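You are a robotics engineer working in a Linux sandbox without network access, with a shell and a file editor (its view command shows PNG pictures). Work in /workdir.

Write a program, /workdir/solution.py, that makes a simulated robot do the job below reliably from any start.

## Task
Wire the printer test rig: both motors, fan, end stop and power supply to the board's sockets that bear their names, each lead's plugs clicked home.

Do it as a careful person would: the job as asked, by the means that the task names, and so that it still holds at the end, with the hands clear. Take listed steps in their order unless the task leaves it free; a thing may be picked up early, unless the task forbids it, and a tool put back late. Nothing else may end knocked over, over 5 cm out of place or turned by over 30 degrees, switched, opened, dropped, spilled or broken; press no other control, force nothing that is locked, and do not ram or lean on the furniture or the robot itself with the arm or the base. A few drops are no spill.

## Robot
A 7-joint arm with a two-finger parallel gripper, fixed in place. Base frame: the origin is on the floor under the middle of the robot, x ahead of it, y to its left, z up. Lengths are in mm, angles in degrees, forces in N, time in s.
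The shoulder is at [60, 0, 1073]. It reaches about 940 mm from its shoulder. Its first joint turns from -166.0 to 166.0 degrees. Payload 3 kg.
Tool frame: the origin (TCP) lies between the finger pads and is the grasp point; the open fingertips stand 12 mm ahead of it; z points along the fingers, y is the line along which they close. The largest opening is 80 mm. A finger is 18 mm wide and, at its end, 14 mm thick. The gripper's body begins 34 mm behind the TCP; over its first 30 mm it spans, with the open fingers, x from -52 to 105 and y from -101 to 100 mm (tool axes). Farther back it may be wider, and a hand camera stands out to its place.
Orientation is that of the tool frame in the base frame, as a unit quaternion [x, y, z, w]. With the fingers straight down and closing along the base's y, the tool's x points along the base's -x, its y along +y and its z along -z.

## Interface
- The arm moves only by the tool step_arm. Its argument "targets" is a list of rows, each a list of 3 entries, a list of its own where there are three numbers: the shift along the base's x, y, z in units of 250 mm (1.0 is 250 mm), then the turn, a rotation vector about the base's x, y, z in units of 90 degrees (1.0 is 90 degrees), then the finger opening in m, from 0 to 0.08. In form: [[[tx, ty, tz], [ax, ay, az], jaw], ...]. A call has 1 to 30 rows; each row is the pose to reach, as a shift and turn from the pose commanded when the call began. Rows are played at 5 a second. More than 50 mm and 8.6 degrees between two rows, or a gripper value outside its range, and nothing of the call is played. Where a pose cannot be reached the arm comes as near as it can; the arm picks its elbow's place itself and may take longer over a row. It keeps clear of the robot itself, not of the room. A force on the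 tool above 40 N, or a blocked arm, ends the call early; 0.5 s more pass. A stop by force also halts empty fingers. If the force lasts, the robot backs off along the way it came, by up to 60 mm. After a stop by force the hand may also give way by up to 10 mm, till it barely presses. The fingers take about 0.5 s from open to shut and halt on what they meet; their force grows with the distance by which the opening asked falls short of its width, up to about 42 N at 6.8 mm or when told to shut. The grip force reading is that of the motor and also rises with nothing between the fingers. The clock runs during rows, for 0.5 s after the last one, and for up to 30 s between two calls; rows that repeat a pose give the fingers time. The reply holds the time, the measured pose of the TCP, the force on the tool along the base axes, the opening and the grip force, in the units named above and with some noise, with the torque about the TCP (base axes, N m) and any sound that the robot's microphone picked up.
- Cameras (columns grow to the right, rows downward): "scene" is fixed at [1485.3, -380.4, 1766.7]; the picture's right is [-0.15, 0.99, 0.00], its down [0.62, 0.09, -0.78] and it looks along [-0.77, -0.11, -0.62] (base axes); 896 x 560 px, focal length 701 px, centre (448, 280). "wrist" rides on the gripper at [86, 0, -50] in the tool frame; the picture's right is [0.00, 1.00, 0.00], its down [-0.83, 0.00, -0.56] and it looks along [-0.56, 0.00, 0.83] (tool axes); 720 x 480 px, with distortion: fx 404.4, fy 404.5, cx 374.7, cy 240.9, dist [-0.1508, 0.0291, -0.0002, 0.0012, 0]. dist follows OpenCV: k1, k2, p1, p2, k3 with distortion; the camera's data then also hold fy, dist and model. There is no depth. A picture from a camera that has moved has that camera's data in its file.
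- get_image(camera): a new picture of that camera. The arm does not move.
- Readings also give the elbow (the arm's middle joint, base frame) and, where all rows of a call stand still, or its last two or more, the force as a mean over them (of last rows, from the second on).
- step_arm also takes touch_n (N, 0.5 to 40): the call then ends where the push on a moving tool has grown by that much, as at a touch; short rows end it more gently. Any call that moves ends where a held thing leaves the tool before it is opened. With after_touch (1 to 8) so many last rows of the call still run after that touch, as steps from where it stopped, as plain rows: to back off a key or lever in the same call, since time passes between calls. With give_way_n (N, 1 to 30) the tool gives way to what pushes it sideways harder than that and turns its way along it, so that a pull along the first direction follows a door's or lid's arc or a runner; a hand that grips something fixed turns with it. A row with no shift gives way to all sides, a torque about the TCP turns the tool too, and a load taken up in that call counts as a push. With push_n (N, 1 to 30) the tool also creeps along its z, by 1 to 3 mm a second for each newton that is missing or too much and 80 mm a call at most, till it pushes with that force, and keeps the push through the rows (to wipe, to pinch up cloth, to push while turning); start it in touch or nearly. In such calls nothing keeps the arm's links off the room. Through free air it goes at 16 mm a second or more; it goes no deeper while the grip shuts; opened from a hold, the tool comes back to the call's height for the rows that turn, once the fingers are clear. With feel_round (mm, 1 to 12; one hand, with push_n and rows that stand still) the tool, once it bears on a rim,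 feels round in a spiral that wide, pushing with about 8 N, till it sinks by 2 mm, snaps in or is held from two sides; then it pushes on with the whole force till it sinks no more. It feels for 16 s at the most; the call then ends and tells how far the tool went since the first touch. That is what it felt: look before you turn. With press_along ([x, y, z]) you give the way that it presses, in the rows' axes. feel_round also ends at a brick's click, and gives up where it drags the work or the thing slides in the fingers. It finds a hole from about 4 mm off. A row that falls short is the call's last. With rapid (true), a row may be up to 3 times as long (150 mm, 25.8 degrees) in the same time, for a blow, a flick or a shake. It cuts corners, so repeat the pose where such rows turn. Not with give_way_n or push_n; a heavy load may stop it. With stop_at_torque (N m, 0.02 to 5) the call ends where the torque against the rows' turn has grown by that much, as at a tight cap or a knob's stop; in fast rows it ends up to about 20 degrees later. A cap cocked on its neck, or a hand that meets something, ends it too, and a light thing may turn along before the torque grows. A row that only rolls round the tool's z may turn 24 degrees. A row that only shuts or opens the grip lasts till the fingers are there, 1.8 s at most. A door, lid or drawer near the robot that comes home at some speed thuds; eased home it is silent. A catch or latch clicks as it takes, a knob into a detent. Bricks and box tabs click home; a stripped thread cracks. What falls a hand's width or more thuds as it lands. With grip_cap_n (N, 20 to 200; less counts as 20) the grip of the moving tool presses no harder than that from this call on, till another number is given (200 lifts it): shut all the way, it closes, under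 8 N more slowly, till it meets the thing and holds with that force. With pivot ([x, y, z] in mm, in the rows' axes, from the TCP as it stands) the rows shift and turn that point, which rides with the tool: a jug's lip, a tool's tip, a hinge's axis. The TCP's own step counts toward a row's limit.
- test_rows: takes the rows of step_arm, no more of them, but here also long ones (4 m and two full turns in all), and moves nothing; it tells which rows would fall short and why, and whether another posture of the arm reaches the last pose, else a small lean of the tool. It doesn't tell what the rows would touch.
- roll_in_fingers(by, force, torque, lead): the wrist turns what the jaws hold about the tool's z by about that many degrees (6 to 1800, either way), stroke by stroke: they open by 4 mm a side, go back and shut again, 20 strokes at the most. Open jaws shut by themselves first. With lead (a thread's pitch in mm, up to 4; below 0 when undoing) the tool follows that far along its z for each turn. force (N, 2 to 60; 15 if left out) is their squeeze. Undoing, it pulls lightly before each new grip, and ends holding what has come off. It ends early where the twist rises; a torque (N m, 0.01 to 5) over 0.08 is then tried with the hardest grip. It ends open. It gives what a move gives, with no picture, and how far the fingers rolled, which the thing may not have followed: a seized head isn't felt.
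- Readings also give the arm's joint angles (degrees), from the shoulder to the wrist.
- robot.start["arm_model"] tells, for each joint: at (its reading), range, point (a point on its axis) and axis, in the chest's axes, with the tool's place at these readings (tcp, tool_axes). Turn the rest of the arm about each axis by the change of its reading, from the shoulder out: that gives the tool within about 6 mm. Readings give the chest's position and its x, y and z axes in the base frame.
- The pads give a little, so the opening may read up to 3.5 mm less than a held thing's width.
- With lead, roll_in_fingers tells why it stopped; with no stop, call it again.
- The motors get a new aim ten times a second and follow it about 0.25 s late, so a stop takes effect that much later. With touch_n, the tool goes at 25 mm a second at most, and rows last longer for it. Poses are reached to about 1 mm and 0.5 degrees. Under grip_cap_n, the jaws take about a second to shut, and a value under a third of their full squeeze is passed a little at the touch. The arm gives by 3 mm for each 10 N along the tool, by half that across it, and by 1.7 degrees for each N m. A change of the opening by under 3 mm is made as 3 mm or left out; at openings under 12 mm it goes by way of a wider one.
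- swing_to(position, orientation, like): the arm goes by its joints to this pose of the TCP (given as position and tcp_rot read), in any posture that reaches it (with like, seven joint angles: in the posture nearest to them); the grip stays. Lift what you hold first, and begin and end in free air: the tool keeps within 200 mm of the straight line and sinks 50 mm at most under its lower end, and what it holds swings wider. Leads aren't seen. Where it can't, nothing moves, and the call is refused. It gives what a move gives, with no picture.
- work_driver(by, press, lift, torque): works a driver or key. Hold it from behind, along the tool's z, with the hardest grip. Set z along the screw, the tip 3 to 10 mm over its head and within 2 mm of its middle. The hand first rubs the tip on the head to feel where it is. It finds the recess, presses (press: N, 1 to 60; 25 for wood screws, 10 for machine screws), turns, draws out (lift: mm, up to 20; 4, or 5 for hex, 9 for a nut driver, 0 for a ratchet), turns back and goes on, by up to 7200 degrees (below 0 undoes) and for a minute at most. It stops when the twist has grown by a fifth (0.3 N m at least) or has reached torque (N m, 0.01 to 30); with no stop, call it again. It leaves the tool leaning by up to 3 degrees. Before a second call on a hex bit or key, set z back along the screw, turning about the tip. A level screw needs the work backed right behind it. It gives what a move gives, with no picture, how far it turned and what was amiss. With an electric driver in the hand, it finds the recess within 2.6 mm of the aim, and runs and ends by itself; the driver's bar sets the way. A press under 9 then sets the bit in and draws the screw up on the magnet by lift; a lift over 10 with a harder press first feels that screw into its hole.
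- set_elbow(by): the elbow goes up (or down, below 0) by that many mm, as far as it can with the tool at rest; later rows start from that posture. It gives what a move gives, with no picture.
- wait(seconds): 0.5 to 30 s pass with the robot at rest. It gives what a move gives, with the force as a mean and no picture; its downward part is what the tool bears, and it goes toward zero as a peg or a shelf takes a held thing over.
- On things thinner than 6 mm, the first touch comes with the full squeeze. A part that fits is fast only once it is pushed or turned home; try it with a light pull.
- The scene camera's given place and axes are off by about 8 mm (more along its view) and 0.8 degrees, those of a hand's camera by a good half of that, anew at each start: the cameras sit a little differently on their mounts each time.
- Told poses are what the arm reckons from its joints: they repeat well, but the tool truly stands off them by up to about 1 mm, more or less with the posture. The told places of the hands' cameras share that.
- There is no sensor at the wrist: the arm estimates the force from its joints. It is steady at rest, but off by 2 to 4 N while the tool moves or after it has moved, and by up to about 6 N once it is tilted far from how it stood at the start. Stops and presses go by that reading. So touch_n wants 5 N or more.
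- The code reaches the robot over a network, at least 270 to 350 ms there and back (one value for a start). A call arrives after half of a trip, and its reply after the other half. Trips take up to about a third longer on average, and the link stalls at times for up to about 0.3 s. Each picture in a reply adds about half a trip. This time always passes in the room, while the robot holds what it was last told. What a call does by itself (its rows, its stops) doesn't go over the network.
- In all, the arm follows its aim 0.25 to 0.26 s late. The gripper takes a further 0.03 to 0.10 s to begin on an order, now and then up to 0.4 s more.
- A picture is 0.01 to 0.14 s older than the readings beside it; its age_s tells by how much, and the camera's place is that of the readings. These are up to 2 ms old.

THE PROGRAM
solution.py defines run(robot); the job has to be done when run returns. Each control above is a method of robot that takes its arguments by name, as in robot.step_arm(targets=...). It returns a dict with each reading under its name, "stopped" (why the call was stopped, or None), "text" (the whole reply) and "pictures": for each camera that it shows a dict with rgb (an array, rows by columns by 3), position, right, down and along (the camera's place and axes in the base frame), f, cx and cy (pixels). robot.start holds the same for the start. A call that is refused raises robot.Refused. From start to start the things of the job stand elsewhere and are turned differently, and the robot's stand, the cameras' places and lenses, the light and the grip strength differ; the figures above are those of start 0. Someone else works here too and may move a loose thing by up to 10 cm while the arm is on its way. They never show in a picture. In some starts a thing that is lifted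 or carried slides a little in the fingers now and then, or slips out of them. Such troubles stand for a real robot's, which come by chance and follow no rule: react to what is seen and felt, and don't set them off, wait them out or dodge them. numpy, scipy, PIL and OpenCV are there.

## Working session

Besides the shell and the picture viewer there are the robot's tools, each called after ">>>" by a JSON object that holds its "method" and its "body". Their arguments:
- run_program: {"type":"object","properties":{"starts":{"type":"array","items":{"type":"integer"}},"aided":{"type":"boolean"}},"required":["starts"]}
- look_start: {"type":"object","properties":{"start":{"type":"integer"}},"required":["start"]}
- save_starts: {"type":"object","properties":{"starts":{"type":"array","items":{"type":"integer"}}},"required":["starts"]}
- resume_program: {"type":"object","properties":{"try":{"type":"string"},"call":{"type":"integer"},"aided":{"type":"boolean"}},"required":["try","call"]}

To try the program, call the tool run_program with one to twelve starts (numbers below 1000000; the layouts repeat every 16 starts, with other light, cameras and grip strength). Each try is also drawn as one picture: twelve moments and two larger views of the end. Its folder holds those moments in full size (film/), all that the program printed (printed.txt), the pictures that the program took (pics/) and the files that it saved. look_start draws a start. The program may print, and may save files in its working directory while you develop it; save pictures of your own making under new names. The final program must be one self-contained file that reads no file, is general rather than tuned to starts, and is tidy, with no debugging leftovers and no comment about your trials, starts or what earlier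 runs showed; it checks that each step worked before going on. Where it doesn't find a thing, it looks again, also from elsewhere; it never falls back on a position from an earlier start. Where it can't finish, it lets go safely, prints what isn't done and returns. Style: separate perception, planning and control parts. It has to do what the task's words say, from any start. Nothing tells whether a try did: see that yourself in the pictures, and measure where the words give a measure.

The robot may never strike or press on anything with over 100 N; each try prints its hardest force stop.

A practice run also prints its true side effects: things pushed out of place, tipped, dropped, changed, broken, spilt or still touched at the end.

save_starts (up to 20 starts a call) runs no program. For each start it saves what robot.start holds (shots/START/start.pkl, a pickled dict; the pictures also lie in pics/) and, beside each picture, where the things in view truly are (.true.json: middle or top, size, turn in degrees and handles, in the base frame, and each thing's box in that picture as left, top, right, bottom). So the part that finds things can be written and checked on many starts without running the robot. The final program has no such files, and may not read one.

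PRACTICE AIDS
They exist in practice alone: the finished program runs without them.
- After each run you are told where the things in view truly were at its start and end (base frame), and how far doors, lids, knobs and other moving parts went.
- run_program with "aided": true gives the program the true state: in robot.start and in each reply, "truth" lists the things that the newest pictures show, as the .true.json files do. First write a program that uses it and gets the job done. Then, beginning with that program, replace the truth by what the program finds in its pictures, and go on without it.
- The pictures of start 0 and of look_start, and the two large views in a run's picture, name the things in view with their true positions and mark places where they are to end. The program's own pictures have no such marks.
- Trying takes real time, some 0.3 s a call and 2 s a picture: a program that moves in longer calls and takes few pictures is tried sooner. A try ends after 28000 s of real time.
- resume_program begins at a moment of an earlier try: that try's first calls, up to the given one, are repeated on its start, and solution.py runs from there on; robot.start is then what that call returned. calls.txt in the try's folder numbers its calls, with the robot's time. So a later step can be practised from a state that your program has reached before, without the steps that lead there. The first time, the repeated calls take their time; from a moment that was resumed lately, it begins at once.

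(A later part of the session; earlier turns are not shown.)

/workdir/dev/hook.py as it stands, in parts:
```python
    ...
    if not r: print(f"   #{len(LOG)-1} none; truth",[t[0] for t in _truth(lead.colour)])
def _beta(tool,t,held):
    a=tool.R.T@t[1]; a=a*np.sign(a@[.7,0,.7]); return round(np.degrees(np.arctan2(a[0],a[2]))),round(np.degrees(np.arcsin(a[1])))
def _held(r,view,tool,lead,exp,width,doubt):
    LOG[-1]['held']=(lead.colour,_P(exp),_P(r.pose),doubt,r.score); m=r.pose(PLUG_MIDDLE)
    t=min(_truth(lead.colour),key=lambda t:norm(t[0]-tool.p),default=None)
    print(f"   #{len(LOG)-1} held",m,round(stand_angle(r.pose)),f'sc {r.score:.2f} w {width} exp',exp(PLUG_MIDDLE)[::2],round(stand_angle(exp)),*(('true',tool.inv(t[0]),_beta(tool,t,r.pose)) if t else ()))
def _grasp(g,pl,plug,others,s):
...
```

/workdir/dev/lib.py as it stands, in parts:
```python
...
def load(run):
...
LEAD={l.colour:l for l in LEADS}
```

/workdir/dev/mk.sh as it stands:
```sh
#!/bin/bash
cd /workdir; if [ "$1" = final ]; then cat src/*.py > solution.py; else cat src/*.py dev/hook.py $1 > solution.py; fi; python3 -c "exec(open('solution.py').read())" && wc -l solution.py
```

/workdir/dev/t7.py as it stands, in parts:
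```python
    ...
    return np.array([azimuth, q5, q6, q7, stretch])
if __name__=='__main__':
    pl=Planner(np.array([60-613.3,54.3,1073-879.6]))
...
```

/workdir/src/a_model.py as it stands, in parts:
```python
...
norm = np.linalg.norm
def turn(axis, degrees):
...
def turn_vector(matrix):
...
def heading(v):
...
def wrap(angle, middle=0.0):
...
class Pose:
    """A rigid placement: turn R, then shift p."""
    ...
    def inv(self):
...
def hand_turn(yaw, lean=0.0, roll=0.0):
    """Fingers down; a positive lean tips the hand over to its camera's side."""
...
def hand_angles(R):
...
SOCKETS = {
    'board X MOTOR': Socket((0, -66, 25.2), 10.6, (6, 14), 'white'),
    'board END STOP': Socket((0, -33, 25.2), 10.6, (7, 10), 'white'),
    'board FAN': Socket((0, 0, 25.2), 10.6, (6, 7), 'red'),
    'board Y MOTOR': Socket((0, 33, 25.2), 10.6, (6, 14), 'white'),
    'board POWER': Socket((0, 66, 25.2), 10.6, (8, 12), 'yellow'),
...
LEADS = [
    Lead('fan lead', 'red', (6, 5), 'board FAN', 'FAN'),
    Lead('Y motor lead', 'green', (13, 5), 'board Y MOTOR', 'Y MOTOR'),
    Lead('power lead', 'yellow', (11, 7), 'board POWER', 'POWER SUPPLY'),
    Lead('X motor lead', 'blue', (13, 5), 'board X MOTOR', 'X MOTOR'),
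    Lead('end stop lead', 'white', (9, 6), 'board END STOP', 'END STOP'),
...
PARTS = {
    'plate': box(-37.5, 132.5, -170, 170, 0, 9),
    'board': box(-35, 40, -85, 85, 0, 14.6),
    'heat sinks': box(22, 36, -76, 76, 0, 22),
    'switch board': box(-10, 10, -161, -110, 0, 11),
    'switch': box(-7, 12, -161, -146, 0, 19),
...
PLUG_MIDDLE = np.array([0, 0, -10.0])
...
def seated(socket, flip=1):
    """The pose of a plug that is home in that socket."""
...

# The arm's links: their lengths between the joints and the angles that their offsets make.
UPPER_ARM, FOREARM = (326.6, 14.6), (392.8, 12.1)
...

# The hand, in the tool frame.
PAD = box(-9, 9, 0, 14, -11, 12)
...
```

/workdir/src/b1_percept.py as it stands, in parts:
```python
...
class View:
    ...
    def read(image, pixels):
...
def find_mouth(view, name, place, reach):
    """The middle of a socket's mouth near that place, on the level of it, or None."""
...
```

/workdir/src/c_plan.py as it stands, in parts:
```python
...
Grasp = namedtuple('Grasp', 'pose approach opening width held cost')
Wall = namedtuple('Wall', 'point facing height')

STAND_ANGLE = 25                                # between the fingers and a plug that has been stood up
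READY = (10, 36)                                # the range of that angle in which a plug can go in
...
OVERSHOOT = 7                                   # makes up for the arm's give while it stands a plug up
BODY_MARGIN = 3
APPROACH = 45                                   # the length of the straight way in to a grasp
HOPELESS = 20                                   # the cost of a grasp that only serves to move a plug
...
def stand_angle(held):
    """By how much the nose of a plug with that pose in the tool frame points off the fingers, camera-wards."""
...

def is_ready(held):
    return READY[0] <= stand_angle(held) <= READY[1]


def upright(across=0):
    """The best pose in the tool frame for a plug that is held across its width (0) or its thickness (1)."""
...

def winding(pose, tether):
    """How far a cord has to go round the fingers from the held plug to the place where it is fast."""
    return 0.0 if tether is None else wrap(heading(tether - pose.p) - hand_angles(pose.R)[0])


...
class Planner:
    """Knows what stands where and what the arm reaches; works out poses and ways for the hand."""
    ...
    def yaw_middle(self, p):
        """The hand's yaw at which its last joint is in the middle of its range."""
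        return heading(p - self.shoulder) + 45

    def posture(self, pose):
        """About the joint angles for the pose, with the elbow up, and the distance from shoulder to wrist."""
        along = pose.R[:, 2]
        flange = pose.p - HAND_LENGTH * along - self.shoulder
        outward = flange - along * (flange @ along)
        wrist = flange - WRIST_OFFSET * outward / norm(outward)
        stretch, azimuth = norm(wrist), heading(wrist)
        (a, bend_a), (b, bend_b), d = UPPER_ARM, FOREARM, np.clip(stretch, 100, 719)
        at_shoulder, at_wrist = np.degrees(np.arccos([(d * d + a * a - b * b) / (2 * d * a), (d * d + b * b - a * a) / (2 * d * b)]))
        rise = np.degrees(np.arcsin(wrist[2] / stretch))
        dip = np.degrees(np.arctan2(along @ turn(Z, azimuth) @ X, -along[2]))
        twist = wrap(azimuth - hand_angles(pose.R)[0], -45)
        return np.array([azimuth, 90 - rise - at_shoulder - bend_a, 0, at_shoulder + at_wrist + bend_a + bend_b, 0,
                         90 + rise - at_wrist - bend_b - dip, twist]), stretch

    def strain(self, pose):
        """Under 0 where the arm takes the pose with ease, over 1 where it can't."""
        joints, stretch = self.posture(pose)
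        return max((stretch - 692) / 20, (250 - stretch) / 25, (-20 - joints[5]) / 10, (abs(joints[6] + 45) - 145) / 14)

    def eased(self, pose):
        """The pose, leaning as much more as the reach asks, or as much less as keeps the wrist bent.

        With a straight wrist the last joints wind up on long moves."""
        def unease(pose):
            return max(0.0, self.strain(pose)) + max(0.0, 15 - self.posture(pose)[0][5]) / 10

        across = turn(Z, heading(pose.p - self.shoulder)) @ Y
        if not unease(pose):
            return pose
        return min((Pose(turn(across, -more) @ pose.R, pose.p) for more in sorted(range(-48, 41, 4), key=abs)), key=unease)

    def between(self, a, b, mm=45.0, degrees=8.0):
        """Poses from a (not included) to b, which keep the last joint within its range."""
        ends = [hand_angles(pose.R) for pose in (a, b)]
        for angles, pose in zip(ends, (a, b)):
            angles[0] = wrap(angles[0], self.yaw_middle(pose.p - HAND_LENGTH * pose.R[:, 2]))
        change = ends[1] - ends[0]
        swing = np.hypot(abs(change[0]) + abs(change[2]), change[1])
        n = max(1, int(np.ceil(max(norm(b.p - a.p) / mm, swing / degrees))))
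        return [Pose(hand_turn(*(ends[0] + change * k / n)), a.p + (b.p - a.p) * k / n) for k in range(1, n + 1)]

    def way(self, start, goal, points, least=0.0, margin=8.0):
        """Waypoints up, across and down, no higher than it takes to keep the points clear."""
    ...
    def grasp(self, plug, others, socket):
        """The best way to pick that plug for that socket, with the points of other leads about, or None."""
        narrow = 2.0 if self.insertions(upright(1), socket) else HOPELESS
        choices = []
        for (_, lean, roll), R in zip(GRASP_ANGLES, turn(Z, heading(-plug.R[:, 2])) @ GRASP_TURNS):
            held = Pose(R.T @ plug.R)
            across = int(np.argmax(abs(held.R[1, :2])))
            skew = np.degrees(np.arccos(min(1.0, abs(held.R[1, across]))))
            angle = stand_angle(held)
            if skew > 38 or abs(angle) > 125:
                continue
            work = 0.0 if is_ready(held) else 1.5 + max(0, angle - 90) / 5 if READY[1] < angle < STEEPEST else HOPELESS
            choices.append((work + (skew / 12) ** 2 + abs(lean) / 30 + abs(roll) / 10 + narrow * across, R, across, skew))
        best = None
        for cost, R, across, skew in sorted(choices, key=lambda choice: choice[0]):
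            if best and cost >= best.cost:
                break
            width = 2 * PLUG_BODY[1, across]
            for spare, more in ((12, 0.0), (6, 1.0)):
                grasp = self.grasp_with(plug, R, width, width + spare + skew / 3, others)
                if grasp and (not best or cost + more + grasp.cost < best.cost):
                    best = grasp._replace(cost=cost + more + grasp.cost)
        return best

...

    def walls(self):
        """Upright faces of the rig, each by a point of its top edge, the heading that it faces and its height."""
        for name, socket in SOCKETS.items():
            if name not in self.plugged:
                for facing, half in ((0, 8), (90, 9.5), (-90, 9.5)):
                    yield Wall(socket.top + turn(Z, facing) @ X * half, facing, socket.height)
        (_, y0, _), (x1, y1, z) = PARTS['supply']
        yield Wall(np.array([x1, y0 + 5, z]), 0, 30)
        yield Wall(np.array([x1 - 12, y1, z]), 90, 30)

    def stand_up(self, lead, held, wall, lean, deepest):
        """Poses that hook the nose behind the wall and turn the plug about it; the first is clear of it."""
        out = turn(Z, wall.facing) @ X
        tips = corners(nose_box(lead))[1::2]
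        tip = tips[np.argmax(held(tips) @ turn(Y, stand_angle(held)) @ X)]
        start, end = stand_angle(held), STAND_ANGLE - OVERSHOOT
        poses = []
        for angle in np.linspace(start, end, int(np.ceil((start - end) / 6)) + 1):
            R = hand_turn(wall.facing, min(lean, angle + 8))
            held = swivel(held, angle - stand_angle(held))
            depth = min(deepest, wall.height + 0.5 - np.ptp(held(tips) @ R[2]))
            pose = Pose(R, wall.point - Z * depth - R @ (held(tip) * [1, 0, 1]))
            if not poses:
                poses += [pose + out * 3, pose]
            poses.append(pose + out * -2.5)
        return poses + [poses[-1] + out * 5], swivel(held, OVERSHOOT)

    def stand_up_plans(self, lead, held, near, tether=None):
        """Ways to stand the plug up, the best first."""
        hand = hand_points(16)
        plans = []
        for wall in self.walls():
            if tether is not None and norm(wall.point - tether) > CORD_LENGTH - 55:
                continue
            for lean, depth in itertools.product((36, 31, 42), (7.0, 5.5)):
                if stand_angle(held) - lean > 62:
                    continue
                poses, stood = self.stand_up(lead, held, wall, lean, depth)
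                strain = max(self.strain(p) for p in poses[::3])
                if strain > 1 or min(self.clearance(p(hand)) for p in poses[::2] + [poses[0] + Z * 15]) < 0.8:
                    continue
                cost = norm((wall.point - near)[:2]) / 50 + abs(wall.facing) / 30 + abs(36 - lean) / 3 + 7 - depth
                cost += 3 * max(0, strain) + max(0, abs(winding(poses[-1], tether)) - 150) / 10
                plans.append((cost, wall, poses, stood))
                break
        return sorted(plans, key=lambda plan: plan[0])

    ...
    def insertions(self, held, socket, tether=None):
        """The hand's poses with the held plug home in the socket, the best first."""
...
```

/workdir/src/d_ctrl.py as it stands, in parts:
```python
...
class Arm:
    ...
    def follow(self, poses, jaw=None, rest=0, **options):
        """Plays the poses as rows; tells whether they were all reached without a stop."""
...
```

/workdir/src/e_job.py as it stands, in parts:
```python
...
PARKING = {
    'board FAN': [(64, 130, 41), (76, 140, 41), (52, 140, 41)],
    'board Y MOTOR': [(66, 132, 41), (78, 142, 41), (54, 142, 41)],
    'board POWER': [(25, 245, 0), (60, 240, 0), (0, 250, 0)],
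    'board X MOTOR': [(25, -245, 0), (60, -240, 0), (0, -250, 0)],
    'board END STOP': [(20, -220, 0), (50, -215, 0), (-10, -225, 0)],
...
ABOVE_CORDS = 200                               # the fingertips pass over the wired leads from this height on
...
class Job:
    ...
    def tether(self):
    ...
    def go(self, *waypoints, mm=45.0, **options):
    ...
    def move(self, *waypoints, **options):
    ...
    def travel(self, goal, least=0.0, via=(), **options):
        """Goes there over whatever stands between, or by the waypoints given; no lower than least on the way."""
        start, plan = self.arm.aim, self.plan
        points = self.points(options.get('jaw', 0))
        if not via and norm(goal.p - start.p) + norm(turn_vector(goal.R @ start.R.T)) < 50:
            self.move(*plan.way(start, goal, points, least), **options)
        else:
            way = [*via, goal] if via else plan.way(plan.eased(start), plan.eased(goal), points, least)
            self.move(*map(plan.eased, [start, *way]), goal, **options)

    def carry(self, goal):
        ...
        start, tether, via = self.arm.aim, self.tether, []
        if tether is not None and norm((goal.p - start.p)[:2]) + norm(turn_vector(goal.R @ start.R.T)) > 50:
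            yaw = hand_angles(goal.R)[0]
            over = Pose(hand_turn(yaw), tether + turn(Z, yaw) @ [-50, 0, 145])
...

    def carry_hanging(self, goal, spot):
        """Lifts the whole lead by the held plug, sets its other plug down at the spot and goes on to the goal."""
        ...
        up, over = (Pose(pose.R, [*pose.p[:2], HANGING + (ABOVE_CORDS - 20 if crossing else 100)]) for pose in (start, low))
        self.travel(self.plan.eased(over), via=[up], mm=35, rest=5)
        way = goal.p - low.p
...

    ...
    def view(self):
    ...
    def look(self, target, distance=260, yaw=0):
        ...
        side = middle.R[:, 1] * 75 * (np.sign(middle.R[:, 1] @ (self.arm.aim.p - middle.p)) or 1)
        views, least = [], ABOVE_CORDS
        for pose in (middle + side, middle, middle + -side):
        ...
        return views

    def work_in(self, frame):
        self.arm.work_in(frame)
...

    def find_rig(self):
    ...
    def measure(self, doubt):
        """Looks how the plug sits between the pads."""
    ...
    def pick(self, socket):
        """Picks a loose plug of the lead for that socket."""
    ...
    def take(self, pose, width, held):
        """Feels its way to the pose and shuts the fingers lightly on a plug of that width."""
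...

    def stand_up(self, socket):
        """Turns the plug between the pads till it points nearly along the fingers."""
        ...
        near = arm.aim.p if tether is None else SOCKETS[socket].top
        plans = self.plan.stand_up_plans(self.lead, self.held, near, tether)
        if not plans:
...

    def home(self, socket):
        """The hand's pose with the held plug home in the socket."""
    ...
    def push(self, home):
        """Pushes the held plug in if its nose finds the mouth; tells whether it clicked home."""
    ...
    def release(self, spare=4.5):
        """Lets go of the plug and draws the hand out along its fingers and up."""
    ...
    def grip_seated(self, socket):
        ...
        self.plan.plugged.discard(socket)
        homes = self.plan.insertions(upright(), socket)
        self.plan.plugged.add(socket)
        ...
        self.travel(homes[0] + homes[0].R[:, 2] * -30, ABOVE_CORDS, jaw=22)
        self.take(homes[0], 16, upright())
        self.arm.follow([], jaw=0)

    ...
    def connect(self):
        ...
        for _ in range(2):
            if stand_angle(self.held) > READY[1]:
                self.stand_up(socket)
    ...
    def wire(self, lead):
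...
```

View /workdir/v/b.png

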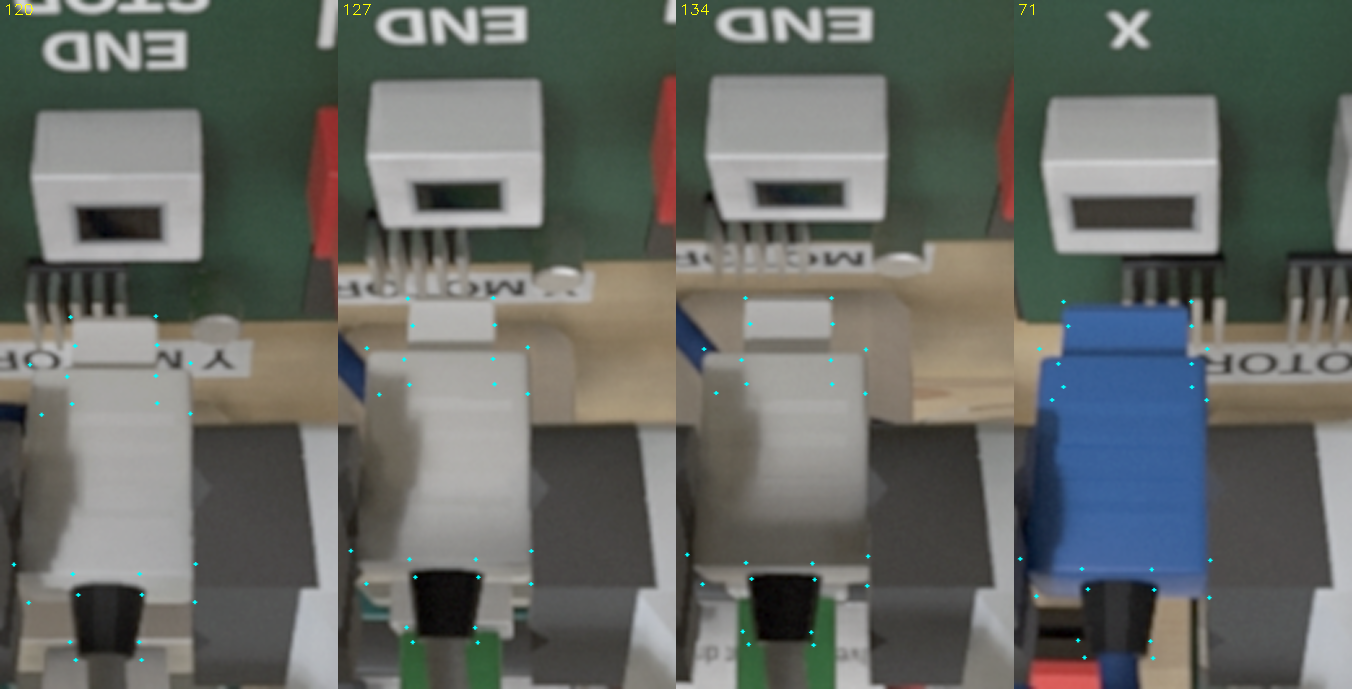

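```bash
cd /workdir && python3 - <<'E'
p='src/c_plan.py'; s=open(p).read()
def rep(a,b,n=1):
    global s
    assert s.count(a)>=1,a
    s=s.replace(a,b)
def cut(a,b,new):
    global s
    i=s.index(a); j=s.index(b,i); s=s[:i]+new+s[j:]
cut("STAND_ANGLE = 25","BODY_MARGIN",'''Posture = namedtuple('Posture', 'azimuth stretch bend twist')

STAND_ANGLES = (25, 21, 17, 13, 9, 5)           # between the fingers and a plug that has been stood up
READY = 11                                      # how far off that angle a plug still goes in with ease
STEEPEST = 100                                  # the greatest angle from which it can be stood up
OVERSHOOT = 4                                   # makes up for the arm's give while it stands a plug up
LEAST_BEND = 16                                 # with a straighter wrist the arm's last joints wind up
''')
rep("Wall = namedtuple('Wall', 'point facing height')\n\n","Wall = namedtuple('Wall', 'point facing height')\n")
cut("def is_ready(held):","def winding",'''def upright(angle, across=0):
    """The best pose in the tool frame for a plug that is held across its width (0) or its thickness (1)."""
    R = turn(Y, angle) @ turn(Z, 0 if across else 90)
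    return Pose(R, [-1, 0, 8] - R @ PLUG_MIDDLE)


''')
cut("    def posture(self, pose):","    def between(",'''    def posture(self, pose):
        """With the elbow up: the wrist's bearing and distance from the shoulder, its bend and the last joint."""
        along = pose.R[:, 2]
        flange = pose.p - HAND_LENGTH * along - self.shoulder
        forearm, first = flange, None
        for _ in range(4):
            outward = forearm - along * (forearm @ along)
            wrist = flange - WRIST_OFFSET * outward / norm(outward)
            stretch, azimuth = norm(wrist), heading(wrist)
            d = np.clip(stretch, 100, UPPER_ARM + FOREARM - 1)
            at_wrist = np.arccos((d * d + FOREARM ** 2 - UPPER_ARM ** 2) / (2 * d * FOREARM))
            slope = np.arcsin(wrist[2] / stretch) - at_wrist - np.radians(FOREARM_OFFSET)
            forearm = np.r_[wrist[:2] / norm(wrist[:2]) * np.cos(slope), np.sin(slope)]
            bend = np.degrees(np.arccos(forearm @ along))
            first = first or Posture(azimuth, stretch, 0.0, wrap(azimuth - hand_angles(pose.R)[0], TWIST_MIDDLE))
            if bend < 12 or forearm @ outward < 0:
                return first._replace(bend=bend * np.sign(forearm @ outward))
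        twist = np.degrees(np.arctan2(outward @ pose.R[:, 1], -outward @ pose.R[:, 0]))
        return Posture(azimuth, stretch, bend, wrap(twist, TWIST_MIDDLE))

    def strain(self, pose):
        """Under 0 where the arm takes the pose with ease, over 1 where it can't."""
        _, stretch, bend, twist = self.posture(pose)
        return max((stretch - 692) / 20, (250 - stretch) / 25, (LEAST_BEND - bend) / 30, (abs(twist - TWIST_MIDDLE) - 145) / 14)

    def eased(self, pose):
        """The pose, leaning as much more as the reach asks, or as much less as keeps the wrist bent."""
        across = turn(Z, heading(pose.p - self.shoulder)) @ Y
        leaning = [Pose(turn(across, -more) @ pose.R, pose.p) for more in sorted(range(-48, 41, 4), key=abs)]
        return next((pose for pose in leaning if self.strain(pose) <= 0), None) or min(leaning, key=self.strain)

    def level(self, pose):
        """The pose with the fingers as nearly straight down as the arm takes with ease."""
        return self.eased(Pose(hand_turn(hand_angles(pose.R)[0]), pose.p))

    def plug_angle(self, socket):
        """The stand angle with which a plug is best brought to that socket."""
        homes = {angle: seated(socket) @ upright(angle).inv for angle in STAND_ANGLES}
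        return min(homes, key=lambda angle: max(0.0, self.strain(Pose(hand_turn(0, angle), homes[angle].p))))

''')
rep("heading(p - self.shoulder) + 45","heading(p - self.shoulder) - TWIST_MIDDLE")
rep("""        narrow = 2.0 if self.insertions(upright(1), socket) else HOPELESS
""","""        best_angle = self.plug_angle(socket)
        narrow = 4.0 if self.insertions(upright(best_angle, 1), socket) else HOPELESS
""")
rep("""            work = 0.0 if is_ready(held) else 1.5 + max(0, angle - 90) / 5 if READY[1] < angle < STEEPEST else HOPELESS
""","""            work = 1.5 + max(0, angle - 90) / 5 if best_angle < angle < STEEPEST else HOPELESS
            if abs(angle - best_angle) < READY:
                work = 0.0
""")
cut("    def walls(self):","    def stand_up(self","""    def walls(self):
        \"\"\"Upright faces of the rig that look to the left, over which the hand leans with a well bent wrist.\"\"\"
        for name, socket in SOCKETS.items():
            if name not in self.plugged:
                yield Wall(socket.top + Y * 9.5, 90, socket.height)
        yield Wall(np.r_[56, PARTS['supply'][1, 1:]], 90, 30)

""")
rep("def stand_up(self, lead, held, wall, lean, deepest):","def stand_up(self, lead, held, goal, wall, lean, deepest):")
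rep("STAND_ANGLE - OVERSHOOT","goal - OVERSHOOT")
rep('''    def stand_up_plans(self, lead, held, near, tether=None):
        """Ways to stand the plug up, the best first."""''','''    def stand_up_plans(self, lead, held, goal, near, tether=None):
        """Ways to stand the plug up to that angle, the best first."""''')
rep("self.stand_up(lead, held, wall, lean, depth)","self.stand_up(lead, held, goal, wall, lean, depth)")
rep(" + abs(wall.facing) / 30 + abs(36"," + abs(36")
open(p,'w').write(s)

p='src/a_model.py'; s=open(p).read()
cut("# The arm's links","# The hand, in",'''# The arm: the lengths between its joints, the angle that the forearm's offset makes, the last joint's middle.
UPPER_ARM, FOREARM, WRIST_OFFSET, HAND_LENGTH = 326.6, 392.8, 88, 207
FOREARM_OFFSET, TWIST_MIDDLE = 12.1, -45

''')
open(p,'w').write(s)

p='src/e_job.py'; s=open(p).read()
rep("""            way = [*via, goal] if via else plan.way(plan.eased(start), plan.eased(goal), points, least)
            self.move(*map(plan.eased, [start, *way]), goal, **options)""","""            way = [*via, goal] if via else plan.way(plan.level(start), plan.level(goal), points, least)
            self.move(*map(plan.level, [start, *way]), goal, **options)""")
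rep("""        if tether is not None and norm((goal.p - start.p)[:2]) + norm(turn_vector(goal.R @ start.R.T)) > 50:
""","""        if tether is not None and (norm((goal.p - start.p)[:2]) > 50 or abs(winding(goal, tether) - winding(start, tether)) > 180):
""")
rep("self.travel(self.plan.eased(over), via=[up]","self.travel(self.plan.level(over), via=[up]")
cut("        views, least = [], ABOVE_CORDS","    def work_in","""        poses = [self.plan.eased(pose) for pose in (middle + side, middle, middle + -side)]
        self.travel(poses[0], ABOVE_CORDS, jaw=80)
        views = [self.view()]
        for pose in poses[1:]:
            self.move(pose)
            views.append(self.view())
        return views

""")
rep("self.plan.stand_up_plans(self.lead, self.held, near, tether)","self.plan.stand_up_plans(self.lead, self.held, self.plan.plug_angle(socket), near, tether)")
rep("""        homes = self.plan.insertions(upright(), socket)""","""        held = upright(self.plan.plug_angle(socket))
        homes = self.plan.insertions(held, socket)""")
rep("self.take(homes[0], 16, upright())","self.take(homes[0], 16, held)")
rep("if stand_angle(self.held) > READY[1]:","if stand_angle(self.held) > self.plan.plug_angle(socket) + READY:")
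open(p,'w').write(s)

p='dev/hook.py'; s=open(p).read()
cut("def _beta(","def _held(",'''def _beta(tool,t,held):
    out=[]
    for a in (t[1],t[1]*[-1,-1,1]):
        a=tool.R.T@a; a=a*np.sign(a@[.7,0,.7]); out.append(round(np.degrees(np.arctan2(a[0],a[2]))))
    return out
''')
open(p,'w').write(s)
E
cat > dev/t8.py <<'E'
from lib import *
O={0:(494,-361,-44),4:(514,-4,0),5:(518,-110,0),12:(561,96,0),8:(561,-112,0),7:(619,-68,0),10:(654,97,0),3:(669,-106,0),14:(710,93,0)}
pl=Planner(np.zeros(3))
held=Pose(turn(Y,90)@turn(Z,90),np.array([3.4,0,7.3])-turn(Y,90)@PLUG_MIDDLE)
for s,(x,y,yaw) in O.items():
    pl.shoulder=Pose(turn(Z,yaw),[x,y,880]).inv([60,0,1073]); pl.plugged=set(); out=[]
    for l in LEADS:
        for n in (l.board,l.device):
            a=pl.plug_angle(n); h=pl.insertions(upright(a),n)
            w=pl.stand_up_plans(l,held,a,SOCKETS[n].top,pl.tether(l))
            out.append(f"{a}:{pl.posture(h[0]).bend if h else -99:.0f}:{len(w)}"); pl.plugged.add(n)
    print(s,*out)
E
python3 dev/t8.py
```

```text
0 17:17:5 17:21:5 17:17:4 21:20:4 17:18:3 21:19:2 17:16:1 21:21:1 17:16:1 17:17:1
4 13:17:5 13:21:5 13:17:4 17:20:4 13:18:3 17:18:2 13:18:1 17:20:1 13:17:1 13:19:1
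5 13:19:5 17:20:5 13:18:4 21:17:4 13:18:3 17:16:2 13:21:1 17:21:1 13:20:1 17:19:1
12 13:20:5 17:16:5 13:21:4 21:17:4 17:17:3 21:19:2 13:19:1 21:19:1 13:20:1 13:19:1
8 13:20:5 21:17:5 13:20:4 21:19:4 13:19:3 17:18:2 17:17:1 21:17:1 13:21:1 21:16:1
7 17:17:5 21:18:5 17:16:4 21:22:4 17:16:3 17:21:2 17:18:1 21:20:1 17:17:1 17:21:1
10 17:20:5 21:17:5 17:21:4 25:17:4 21:16:3 25:19:2 17:19:1 25:20:1 17:19:1 17:18:1
3 17:21:5 25:19:5 17:20:4 25:21:4 17:20:3 21:18:2 21:18:1 25:19:1 21:16:1 25:16:1
14 21:18:5 25:16:5 21:19:4 25:22:4 21:20:3 25:22:2 21:17:1 25:24:1 21:17:1 21:17:1
```

```bash
cd /workdir && cat > dev/x5.py <<'E'

def _run(robot):
    job=Job(robot); a=job.arm
    job.find_rig()
    job.lead=LEADS[4]; s='board END STOP'; job.place=np.array([30,-330,0.])
    job.pick(s); job.stand_up(s)
    above=job.home(s)+Z*20; a.follow([],jaw=0)
    job.carry_hanging(above,np.array(PARKING[s][0],float))
    mouth=find_mouth(job.measure(1.0),s,Pose(),3); home=job.home(s)+Y*(mouth[1]-SOCKETS[s].top[1]); print('mouth',mouth-SOCKETS[s].top,'home',home.p)
    def probe(dx,dy):
        h=home+[dx,dy,0]
        job.go(Pose(h.R,[*a.aim.p[:2],h.p[2]+9.5]),h+Z*9.5,h+Z*3,mm=2.5,rest=2)
        r=a.pose.p-h.p; print(f'  probe {dx} {dy}: z {r[2]:.1f} xy',r[:2],'F',a.force); return r[2]
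    xs=[0,1,-1,2,-2,3,-3,4,-4]; zs=[probe(x,0) for x in xs]; bx=xs[int(np.argmin(zs))]
    ys=[0,.5,-.5,1,-1,1.5,-1.5]; zs=[probe(bx,y) for y in ys]; by=ys[int(np.argmin(zs))]
    job.move(home+Z*20,mm=5); job.measure(1.0)
    G['step']='insert'
    print('push',bx,by,job.push(home+[bx,by,0])); job.plan.plugged.add(s); job.release()
    job.wire(LEADS[4])
E
dev/mk.sh dev/x5.py
```

```text
1555 solution.py
```

>>> {"method": "run_program", "body": {"starts": [7], "aided": true}}

```text
start 7: the program ran to its end; ended at 419 s after 216 calls; force stops 0; side effects: rig white lead b is still touched; picture: runs/019_start7/film.png
truly, at the start (base frame, mm): green motor lead middle [778.0, 259.0, 883.0]; green plug middle [723.0, 311.0, 885.0], turned -116.0 degrees; green plug middle [702.0, 268.0, 885.0], turned -116.0 degrees; red fan lead middle [654.0, 221.0, 883.0]; red plug middle [583.0, 251.0, 885.0], turned -95.0 degrees; red plug middle [580.0, 203.0, 885.0], turned -95.0 degrees; yellow power lead middle [749.0, -300.0, 883.0]; yellow plug middle [673.0, -292.0, 885.0], turned -78.0 degrees; yellow plug middle [683.0, -339.0, 885.0], turned -78.0 degrees; white switch lead middle [660.0, -448.0, 883.0]; white plug middle [597.0, -405.0, 885.0], turned -108.0 degrees; white plug middle [584.0, -450.0, 885.0], turned -105.0 degrees; blue motor lead middle [686.0, -512.0, 883.0]; blue plug middle [612.0, -509.0, 885.0], turned -74.0 degrees; blue plug middle [619.0, -547.0, 885.0], turned -78.0 degrees; wire brush middle [840.0, 190.0, 900.0], turned -87.0 degrees
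truly, at the end (base frame, mm): green motor lead middle [778.0, 259.0, 883.0]; green plug middle [723.0, 311.0, 885.0], turned -116.0 degrees; green plug middle [702.0, 268.0, 885.0], turned -116.0 degrees; red fan lead middle [654.0, 221.0, 883.0]; red plug middle [583.0, 251.0, 885.0], turned -95.0 degrees; red plug middle [580.0, 203.0, 885.0], turned -95.0 degrees; yellow power lead middle [749.0, -300.0, 883.0]; yellow plug middle [673.0, -292.0, 885.0], turned -78.0 degrees; yellow plug middle [683.0, -339.0, 885.0], turned -78.0 degrees; white switch lead middle [667.0, -146.0, 915.0]; white plug middle [614.0, -88.0, 915.0], turned -90.0 degrees; white plug middle [641.0, -246.0, 891.0], turned -47.0 degrees; blue plug middle [612.0, -509.0, 885.0], turned -74.0 degrees; frame corner screw middle [820.0, -178.0, 902.0], turned to 0.0 degrees (shut 0.0, open 1440.0); frame corner middle [851.0, -200.0, 889.0], turned -90.0 degrees; glass wash jar middle [840.0, -30.0, 925.0], turned -90.0 degrees
truly, parts that move: frame corner screw turns from 0 (shut) to 1440 (open) degrees: 0 at the start, 0 to 0 on the way, 0 at the end

[123|258] put_down white 
[129|272] pick white END STOP
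   #22 plug [  31.  -195.     9.9] dir -148 dip 8 roll 41 sc 0.92 err [-0.3  1.3 -0.8] 6
   grasp [42.5 -0.   8. ] [  34.3 -194.3   18.7] open 39 w 16.0 cost 9.8 others 386
   took w 17.4 f 18.7 off [ 0.5 -0.4  0.3]
end stop lead: the fingers did not close squarely on the plug
[144|298] pick white END STOP
   #26 plug [  31.  -193.6   10.2] dir -147 dip 9 roll 40 sc 0.92 err [-0.2  0.7 -0.5] 7
   grasp [43.5 -0.   8. ] [  34.3 -192.7   18.7] open 38 w 16.0 cost 9.1 others 337
   took w 17.7 f 18.7 off [-0.4 -0.3 -0.1]
end stop lead: the fingers did not close squarely on the plug
[159|323] pick white END STOP
   #30 plug [  30.9 -193.1   10.5] dir -147 dip 8 roll 41 sc 0.92 err [-0.4  1.2 -0.2] 7
   grasp [42.9 -0.   8. ] [  34.1 -192.3   18.7] open 39 w 16.0 cost 9.6 others 325
   took w 17.7 f 19.1 off [-0.4 -0.3  0.4]
end stop lead: the fingers did not close squarely on the plug
[174|349] pick white END STOP
   #34 plug [  31.2 -191.8   10.6] dir -149 dip 9 roll 41 sc 0.92 err [-0.1  0.5 -0. ] 7
   grasp [41.4 -0.   8. ] [  34.5 -191.1   19.2] open 39 w 16.0 cost 9.8 others 256
   took w 17.4 f 19.3 off [-0.1  0.1  0.6]
end stop lead: the fingers did not close squarely on the plug
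[189|374] pick white END STOP
   #38 plug [  31.4 -190.2   10.6] dir -149 dip 9 roll 42 sc 0.91 err [ 0.1  1.1 -0.1] 7
   grasp [40.7 -0.   8. ] [  34.6 -189.6   19.1] open 39 w 16.0 cost 9.9 others 193
   took w 17.7 f 19.0 off [-0.8 -0.   0.6]
end stop lead: the fingers did not close squarely on the plug
[204|401] pick white END STOP
   #42 plug [  30.  -189.9   10.3] dir -150 dip 9 roll 42 sc 0.92 err [-0.3  0.4 -0.4] 7
   grasp [39.9 -0.   8. ] [  33.3 -189.4   19.1] open 39 w 16.0 cost 9.9 others 190
   took w 17.7 f 19.0 off [-0.5 -0.1  0.9]
end stop lead: the fingers did not close squarely on the plug
Traceback (most recent call last):
  File "solution.py", line 1517, in _t2
    try: _t(j,*a)
         ~~^^^^^^
  File "solution.py", line 1265, in take
    raise Setback('the fingers did not close squarely on the plug')
<run_path>.Setback: the fingers did not close squarely on the plug

During handling of the above exception, another exception occurred:

Traceback (most recent call last):
  File "solution.py", line 1417, in wire
    self.let_go()
    ~~~~~~~~~~~^^
  File "solution.py", line 1524, in _lg2
    if G['setbacks']>MAXSET: raise Enough()
                             ^^^^^^^^^^^^^^
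<run_path>.Enough
cpu 32
```

```bash
cd /workdir && head -78 runs/019_start7/printed.txt | cut -c1-150; awk '$1>=28 && $1<=40' runs/019_start7/calls.log | cut -c1-160; python3 dev/sh.py 19 3 0.62 12 13 14 15 17 19 20 22 23
```

```text
[0|0] find_rig red 
   rig [613.2 -54.4 879.7] -0.02 mount [ 6.5 -0.8  4.9] [-0.34, -0.24, 0.24] [0.9599999785423279, 0.9900000095367432, 1.059999942779541]
[10|17] pick white board END STOP
   #7 plug [ -16.2 -349.8    7.1] dir 162 dip 0 roll 6 sc 0.92 err [-0.6  1.   1.5] 0
   #7 plug [ -29.5 -395.2    7.4] dir 165 dip -2 roll 5 sc 0.86 err [-0.9  0.5  1.8] 2
   grasp [-18.2  -0.    0. ] [ -13.3 -350.7   13. ] open 30 w 16.0 cost 1.8 others 145
   grasp [-15.1 -10.    0. ] [ -25.4 -396.3   14.3] open 30 w 16.0 cost 2.0 others 80
   took w 15.3 f 18.4 off [-0.4 -0.1  0. ]
   #9 held [2.3 1.5 6.9] 92 sc 0.77 w 15.3 exp [2.6 6.1] 90 true [1.1 0.5 6.6] [90, 90]
[23|36] stand_up white board END STOP
   walls [(4.7, [-1.0, -118.0, 24.0], 90), (5.3, [63.0, -94.0, 24.0], 90)]
   #10 held [-3.8 -0.4 10.8] 22 sc 0.58 w 15.6 exp [-1.9 10.9] 17 true [-4.3 -0.9  8.9] [22, 20]
   #11 held [-5.2  0.4 11.6] 23 sc 0.67 w 15.6 exp [-3.8 10.8] 22 true [-3.6 -0.4 10.5] [27, 19]
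mouth [0.2 0.1 0. ] home [ -9.3 -33.3  43.9]
  probe 0 0: z 5.9 xy [-0.2 -0.3] F [-3.1  0.5  6.4]
  probe 1 0: z 5.0 xy [ 0.3 -0. ] F [-0.6 -0.7  4. ]
  probe -1 0: z 6.0 xy [-0.3  0.5] F [-2.8 -0.2  6.3]
  probe 2 0: z 5.1 xy [-0.5 -0.2] F [-1.7 -1.   3.8]
  probe -2 0: z 5.9 xy [-0.3 -0.2] F [-2.2 -1.6  6.5]
  probe 3 0: z 4.8 xy [-0.  -0.3] F [-2.3 -1.2  4.6]
  probe -3 0: z 5.8 xy [-0.   0.3] F [-2.1 -2.   8. ]
  probe 4 0: z 5.2 xy [-0.5  0.1] F [-1.8 -0.8  4.6]
  probe -4 0: z 5.8 xy [ 0.2 -0. ] F [-1.5 -0.9  7.4]
  probe 3 0: z 4.6 xy [ 0.5 -0.3] F [-0.  -0.9  5.3]
  probe 3 0.5: z 5.1 xy [ 0.3 -0. ] F [ 1.2 -0.8  5.4]
  probe 3 -0.5: z 4.4 xy [0.4 0.4] F [-1.5 -1.9  6.4]
  probe 3 1: z 5.7 xy [0.1 0.2] F [-3.9 -1.2  7. ]
  probe 3 -1: z 4.6 xy [0.5 0.1] F [-2.1 -0.7  4.2]
  probe 3 1.5: z 5.5 xy [-0.4 -0.1] F [-3.6 -0.8  6.5]
  probe 3 -1.5: z 4.7 xy [0.4 0.2] F [ 0.8 -0.6  4.3]
   #12 held [-6.3  1.  10.7] 26 sc 0.66 w 15.6 exp [-5.2 11.6] 23 true [-4.3 -0.   8.8] [29, 17]
     [55] [ -6.1 -34.   46.9] F [-2.  -1.3 11. ] w 15.6 17.5  
     [56] [ -6.  -33.7  45.7] F [-3.5 -1.2 16.5] w 15.6 16.9  
     [57] [ -6.3 -33.7  42.5] F [-2.6 -0.4 15. ] w 15.6 17.5  snap
push 3 -0.5 True
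[61|140] pick white END STOP
   #15 plug [  51.9 -186.7    7.9] dir -102 dip 14 roll 2 sc 0.91 err [-0.   0.5  0.1] 3
   grasp [ 87.6 -10.   -0. ] [  52.6 -182.8   14.4] open 31 w 16.0 cost 2.6 others 175
   took w 15.3 f 18.6 off [-0.3 -0.   0.2]
   #17 held [4.2 0.1 7.1] 78 sc 0.55 w 15.3 exp [2.6 7.5] 67 true [ 5.9 -0.4  7.9] [70, 90]
[74|160] stand_up white END STOP
   walls [(0.2, [-1.0, -118.0, 24.0], 90), (1.4, [63.0, -94.0, 24.0], 90)]
   #18 held [-1.4  0.  11.8] -4 sc 0.73 w 15.3 exp [ 0.3 10.7] 17 true [-1.5  0.3 11.7] [43, -1]
[79|174] insert white END STOP
   #19 held [-3.6  1.2 13.6] -6 sc 0.55 w 15.3 exp [-1.4 11.8] -4 true [-1.6  0.7 11.6] [0, -8]
   mouth [0.2 0.  0. ]
     [85] [  -2.2 -129.1   52.4] F [-1.7  1.6 12.8] w 15.3 16.5  
     [86] [  -1.  -129.2   51.7] F [ 0.2  2.9 17.3] w 15.3 16.6  
     [87] [   0.3 -129.    50.6] F [ 0.4  2.9 20.8] w 15.6 16.9  
     [88] [   0.6 -129.2   49.8] F [ 2.2  1.1 21.6] w 15.6 17.8  
     [89] [   0.9 -129.1   48.7] F [ 2.4  1.4 21.5] w 15.6 16.9  
     [93] [  -0.4 -128.7   48.6] F [-2.6  0.5  7.7] w 15.6 16.7  
     [94] [   0.1 -128.8   48.4] F [-2.7  1.5 15.2] w 15.6 17.5  
     [95] [   1.7 -128.9   47.7] F [-1.2  1.8 17.9] w 15.6 16.9  
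     [96] [   2.8 -128.9   46.6] F [ 1.3  2.3 20.2] w 15.6 17.6  
     [97] [   3.4 -128.9   45.9] F [ 2.7  1.  21.1] w 15.6 17.1  
     [102] [  -6.8 -129.1   42.4] F [-7.2  0.5  7. ] w 15.6 16.4  
     [103] [  -6.4 -129.3   41.8] F [-8.5  1.1 13.9] w 15.6 17.0  
     [104] [  -5.3 -129.2   41.2] F [-7.8  1.8 19.1] w 15.6 17.1  
     [105] [  -4.5 -129.3   41. ] F [-6.   2.2 22.1] w 15.6 17.1  
     [110] [   1.8 -129.1   45.2] F [-4.3 -0.1  9.8] w 15.6 17.6  
     [111] [   3.4 -129.4   44.1] F [-3.4 -0.3 14.8] w 15.6 17.5  
     [112] [   4.  -129.4   43.5] F [-0.4 -1.3 18.1] w 15.6 16.5  
     [113] [   5.2 -129.5   42.6] F [ 1.6 -1.2 19.6] w 15.6 16.6  
     [120] [  -6.7 -129.5   37.4] F [-6.3  0.1 14.4] w 15.6 17.6  
     [121] [  -6.7 -129.5   37.3] F [-8.9  0.9 20.8] w 15.6 17.0  
end stop lead: the plug did not click home
[123|258] put_down white 
[129|272] pick white END STOP
   #22 plug [  31.  -195.     9.9] dir -148 dip 8 roll 41 sc 0.92 err [-0.3  1.3 -0.8] 6
   grasp [42.5 -0.   8. ] [  34.3 -194.3   18.7] open 39 w 16.0 cost 9.8 others 386
   took w 17.4 f 18.7 off [ 0.5 -0.4  0.3]
end stop lead: the fingers did not close squarely on the plug
[144|298] pick white END STOP
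   #26 plug [  31.  -193.6   10.2] dir -147 dip 9 roll 40 sc 0.92 err [-0.2  0.7 -0.5] 7
   grasp [43.5 -0.   8. ] [  34.3 -192.7   18.7] open 38 w 16.0 cost 9.1 others 337
   took w 17.7 f 18.7 off [-0.4 -0.3 -0.1]
end stop lead: the fingers did not close squarely on the plug
28 stand_up white board END STOP 57.9 16  [  -0.2 -124.3   43.7] [90.2 21.2  0.1] F [-1.2  6.  -0.8] 15.6 17.0 [ -20.   21.   -3.  113.   24.   58. -128.] | 
29 stand_up white board END STOP 59.3 3  [  -1.1 -121.8   63.9] [90.  21.   0.1] F [-1.9 -1.5 -1.8] 15.6 16.6 [ -20.   19.   -3.  112.   24.   60. -127.] | 
31 None 61.8 1  [  -1.  -121.8   63.7] [90.  21.   0.1] F [-1.8 -1.3 -1.7] 15.6 17.1 [ -20.   19.   -3.  112.   24.   60. -127.] | 
32 None 68.2 27  [  16.8 -200.4  305. ] [ 0.1 -0.  -0.1] F [-0.1  0.1  0.8] 15.6 17.2 [-12.  12. -14.  87.   3.  82. -26.] | 
33 None 73.3 21  [ -7.5 -32.2  64.4] [ 0.3 22.7 -0. ] F [-0.6 -1.1  0.1] 15.6 17.2 [ -5.   6.  -3. 141.  16.  11. -23.] | 
35 None 78.1 11  [ -9.5 -33.6  49.8] [ 0.1 23.3  0.1] F [-3.1  0.5  6.4] 15.6 17.1 [ -6.   8.  -1. 141.  21.   9. -27.] | 
36 None 80.8 9  [ -8.  -33.3  48.9] [ 0.2 23.3  0.1] F [-0.6 -0.7  4. ] 15.6 17.4 [ -6.   8.  -1. 141.  21.   8. -27.] | 
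37 None 83.5 9  [-10.6 -32.8  49.9] [ 0.2 23.3  0.1] F [-2.8 -0.2  6.3] 15.6 17.5 [ -6.   8.  -1. 141.  21.   8. -27.] | 
38 None 86.4 10  [ -7.8 -33.5  49. ] [ 0.1 23.2  0.1] F [-1.7 -1.   3.8] 15.6 17.0 [ -6.   8.  -1. 141.  21.   9. -27.] | 
39 None 89.3 10  [-11.6 -33.5  49.8] [ 0.3 23.3 -0.1] F [-2.2 -1.6  6.5] 15.6 17.2 [ -6.   8.  -1. 142.  21.   8. -27.] | 
40 None 92.2 10  [ -6.3 -33.6  48.7] [ 0.1 23.2  0.1] F [-2.3 -1.2  4.6] 15.6 17.1 [ -6.   8.  -1. 141.  21.   9. -27.] | 
```

View /workdir/v/a.png

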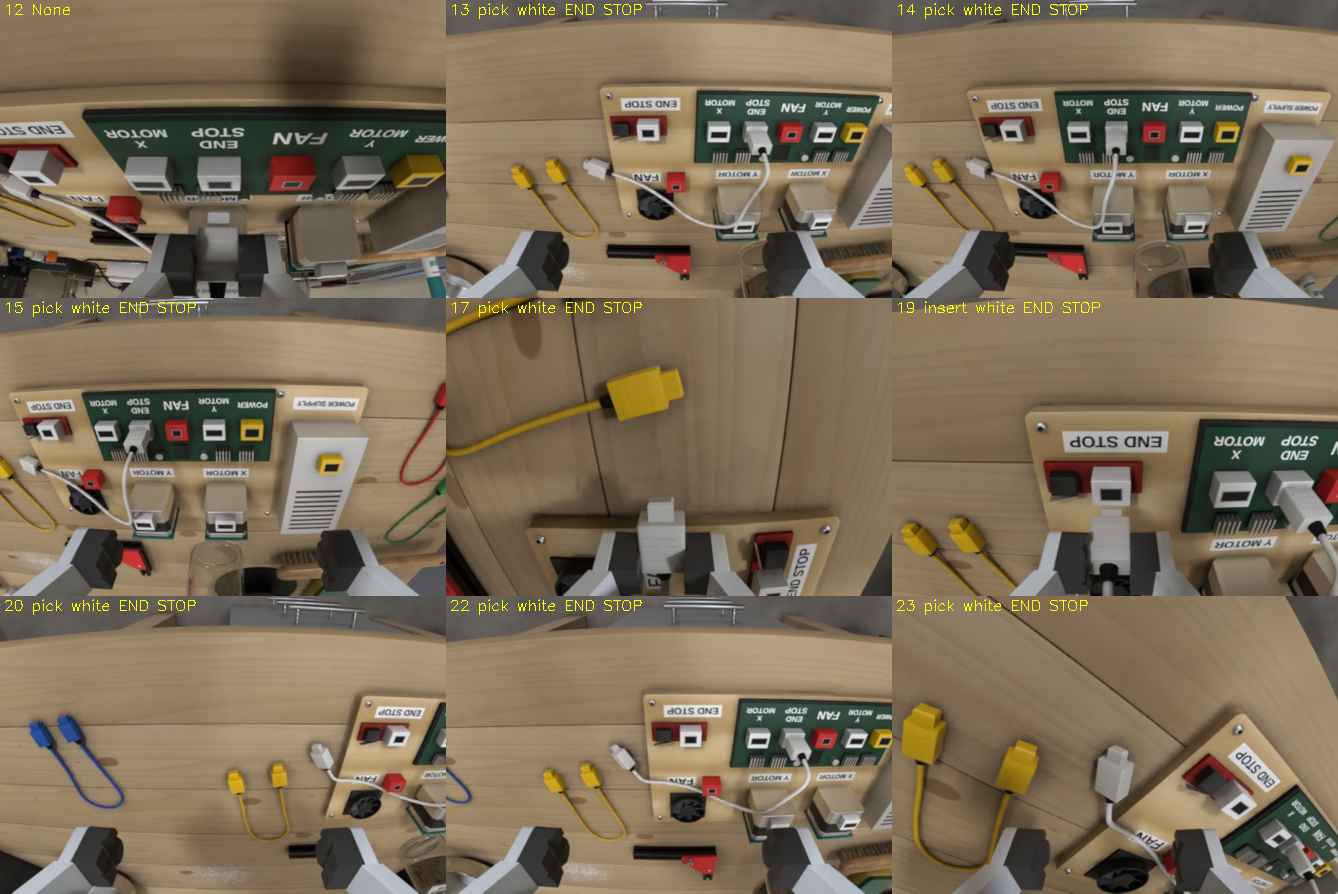

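```bash
cd /workdir && cat > dev/heldset.py <<'E'
from lib import *
def samples(first=13):
    out=[]
    for d in sorted(glob.glob('/workdir/runs/*/log.pkl')):
        n=int(d.split('/')[-2][:3])
        if n<first: continue
        for i,e in enumerate(pickle.load(open(d,'rb'))):
            if 'held' not in e or not e['truth']: continue
            c,ex,p,doubt,sc=e['held']; F=Pose(*e['frame']); T=Pose(*e['tool']); best=None
            for t in e['truth']:
                if t['name']==c+' plug':
                    m=T.inv(F.inv(np.array(t['centre'])+[0,0,.3]))
                    if norm(m)<25: best=(m,t)
            if not best: continue
            m,t=best; y=np.radians(t['yaw']); ti=np.radians(t['tilt']); bs=[]
            for sg in (1,-1):
                a=T.R.T@F.R.T@np.array([sg*np.sin(y)*np.sin(ti),-sg*np.cos(y)*np.sin(ti),-np.cos(ti)]); a*=np.sign(a@[.7,0,.7]); bs.append(np.degrees(np.arctan2(a[0],a[2])))
            out.append(dict(name=d.split('/')[-2][1:].replace('_start','.')+f'#{i}',e=e,c=c,ex=Pose(*ex),got=Pose(*p),doubt=doubt,sc=sc,m=m,bs=bs))
    return out
def err(s,P):
    b=stand_angle(P); tb=min(s['bs'],key=lambda x:abs(x-b)); a=np.array([np.sin(np.radians(tb)),0,np.cos(np.radians(tb))])
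    m=s['m']-a*.5; d=m-P(PLUG_MIDDLE); ray=np.array([.83,0,-.56]); tip=m+17*a-P([0,0,7])
    return np.array([d@ray,d@[.56,0,.83],d[1],tb-b,tip@[a[2],0,-a[0]],tip@a,tb])
if __name__=='__main__':
    S=[s for s in samples() if s['sc']>.5 and s['e']['width']>14.5]
    for lo,hi in ((-10,45),(45,105)):
        for c in LEAD:
            E=np.array([err(s,s['got']) for s in S if s['c']==c and lo<stand_angle(s['got'])<hi])
            if len(E): print(lo,c,len(E),'median',np.median(E,0),'sd',E.std(0))
    pickle.dump([{**s,'ex':(s['ex'].R,s['ex'].p),'got':(s['got'].R,s['got'].p)} for s in S],open('/workdir/dev/held.pkl','wb'))
E
python3 dev/heldset.py
```

```text
-10 red 49 median [ 1.41 -0.64 -1.44  0.73  1.33 -0.82 25.18] sd [0.79 0.43 0.54 2.69 1.02 0.44 4.24]
-10 green 8 median [ 0.63 -0.65 -1.34  0.02  0.79 -0.7  25.26] sd [1.24 0.21 0.39 3.55 0.56 0.34 4.46]
-10 yellow 6 median [ 0.93 -0.3  -1.64  0.34  1.33 -0.44 29.19] sd [ 1.23  0.4   0.41 10.2   3.09  0.77 10.8 ]
-10 blue 4 median [ 0.12 -1.13 -1.21  6.25  1.53 -0.94 14.26] sd [0.86 0.32 0.31 0.95 0.85 0.38 1.67]
-10 white 11 median [ 1.04 -0.52 -0.82  3.08  1.35 -0.94 20.13] sd [ 0.92  0.54  0.38  2.83  1.17  0.63 10.85]
45 red 16 median [-0.32 -0.83 -1.01 -1.91 -0.3  -0.75 89.89] sd [0.58 0.49 0.9  3.2  0.75 0.55 9.85]
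45 green 4 median [ 0.42 -0.82 -0.74 -0.54  0.38  0.06 89.94] sd [0.8  0.3  1.21 1.11 0.75 0.63 0.48]
45 yellow 3 median [ 0.08 -0.02 -0.66 -1.88 -0.22  0.07 90.01] sd [1.34 1.29 0.48 3.17 0.79 1.59 2.43]
45 blue 3 median [ 0.7   0.03 -1.19 -1.07  0.38  0.38 89.93] sd [ 0.13  0.36  0.33  0.42  0.27  0.1  14.3 ]
45 white 8 median [ 0.06  0.02 -0.91 -1.   -0.29 -0.06 89.98] sd [ 0.69  1.24  0.35  5.03  1.27  1.06 10.9 ]
```

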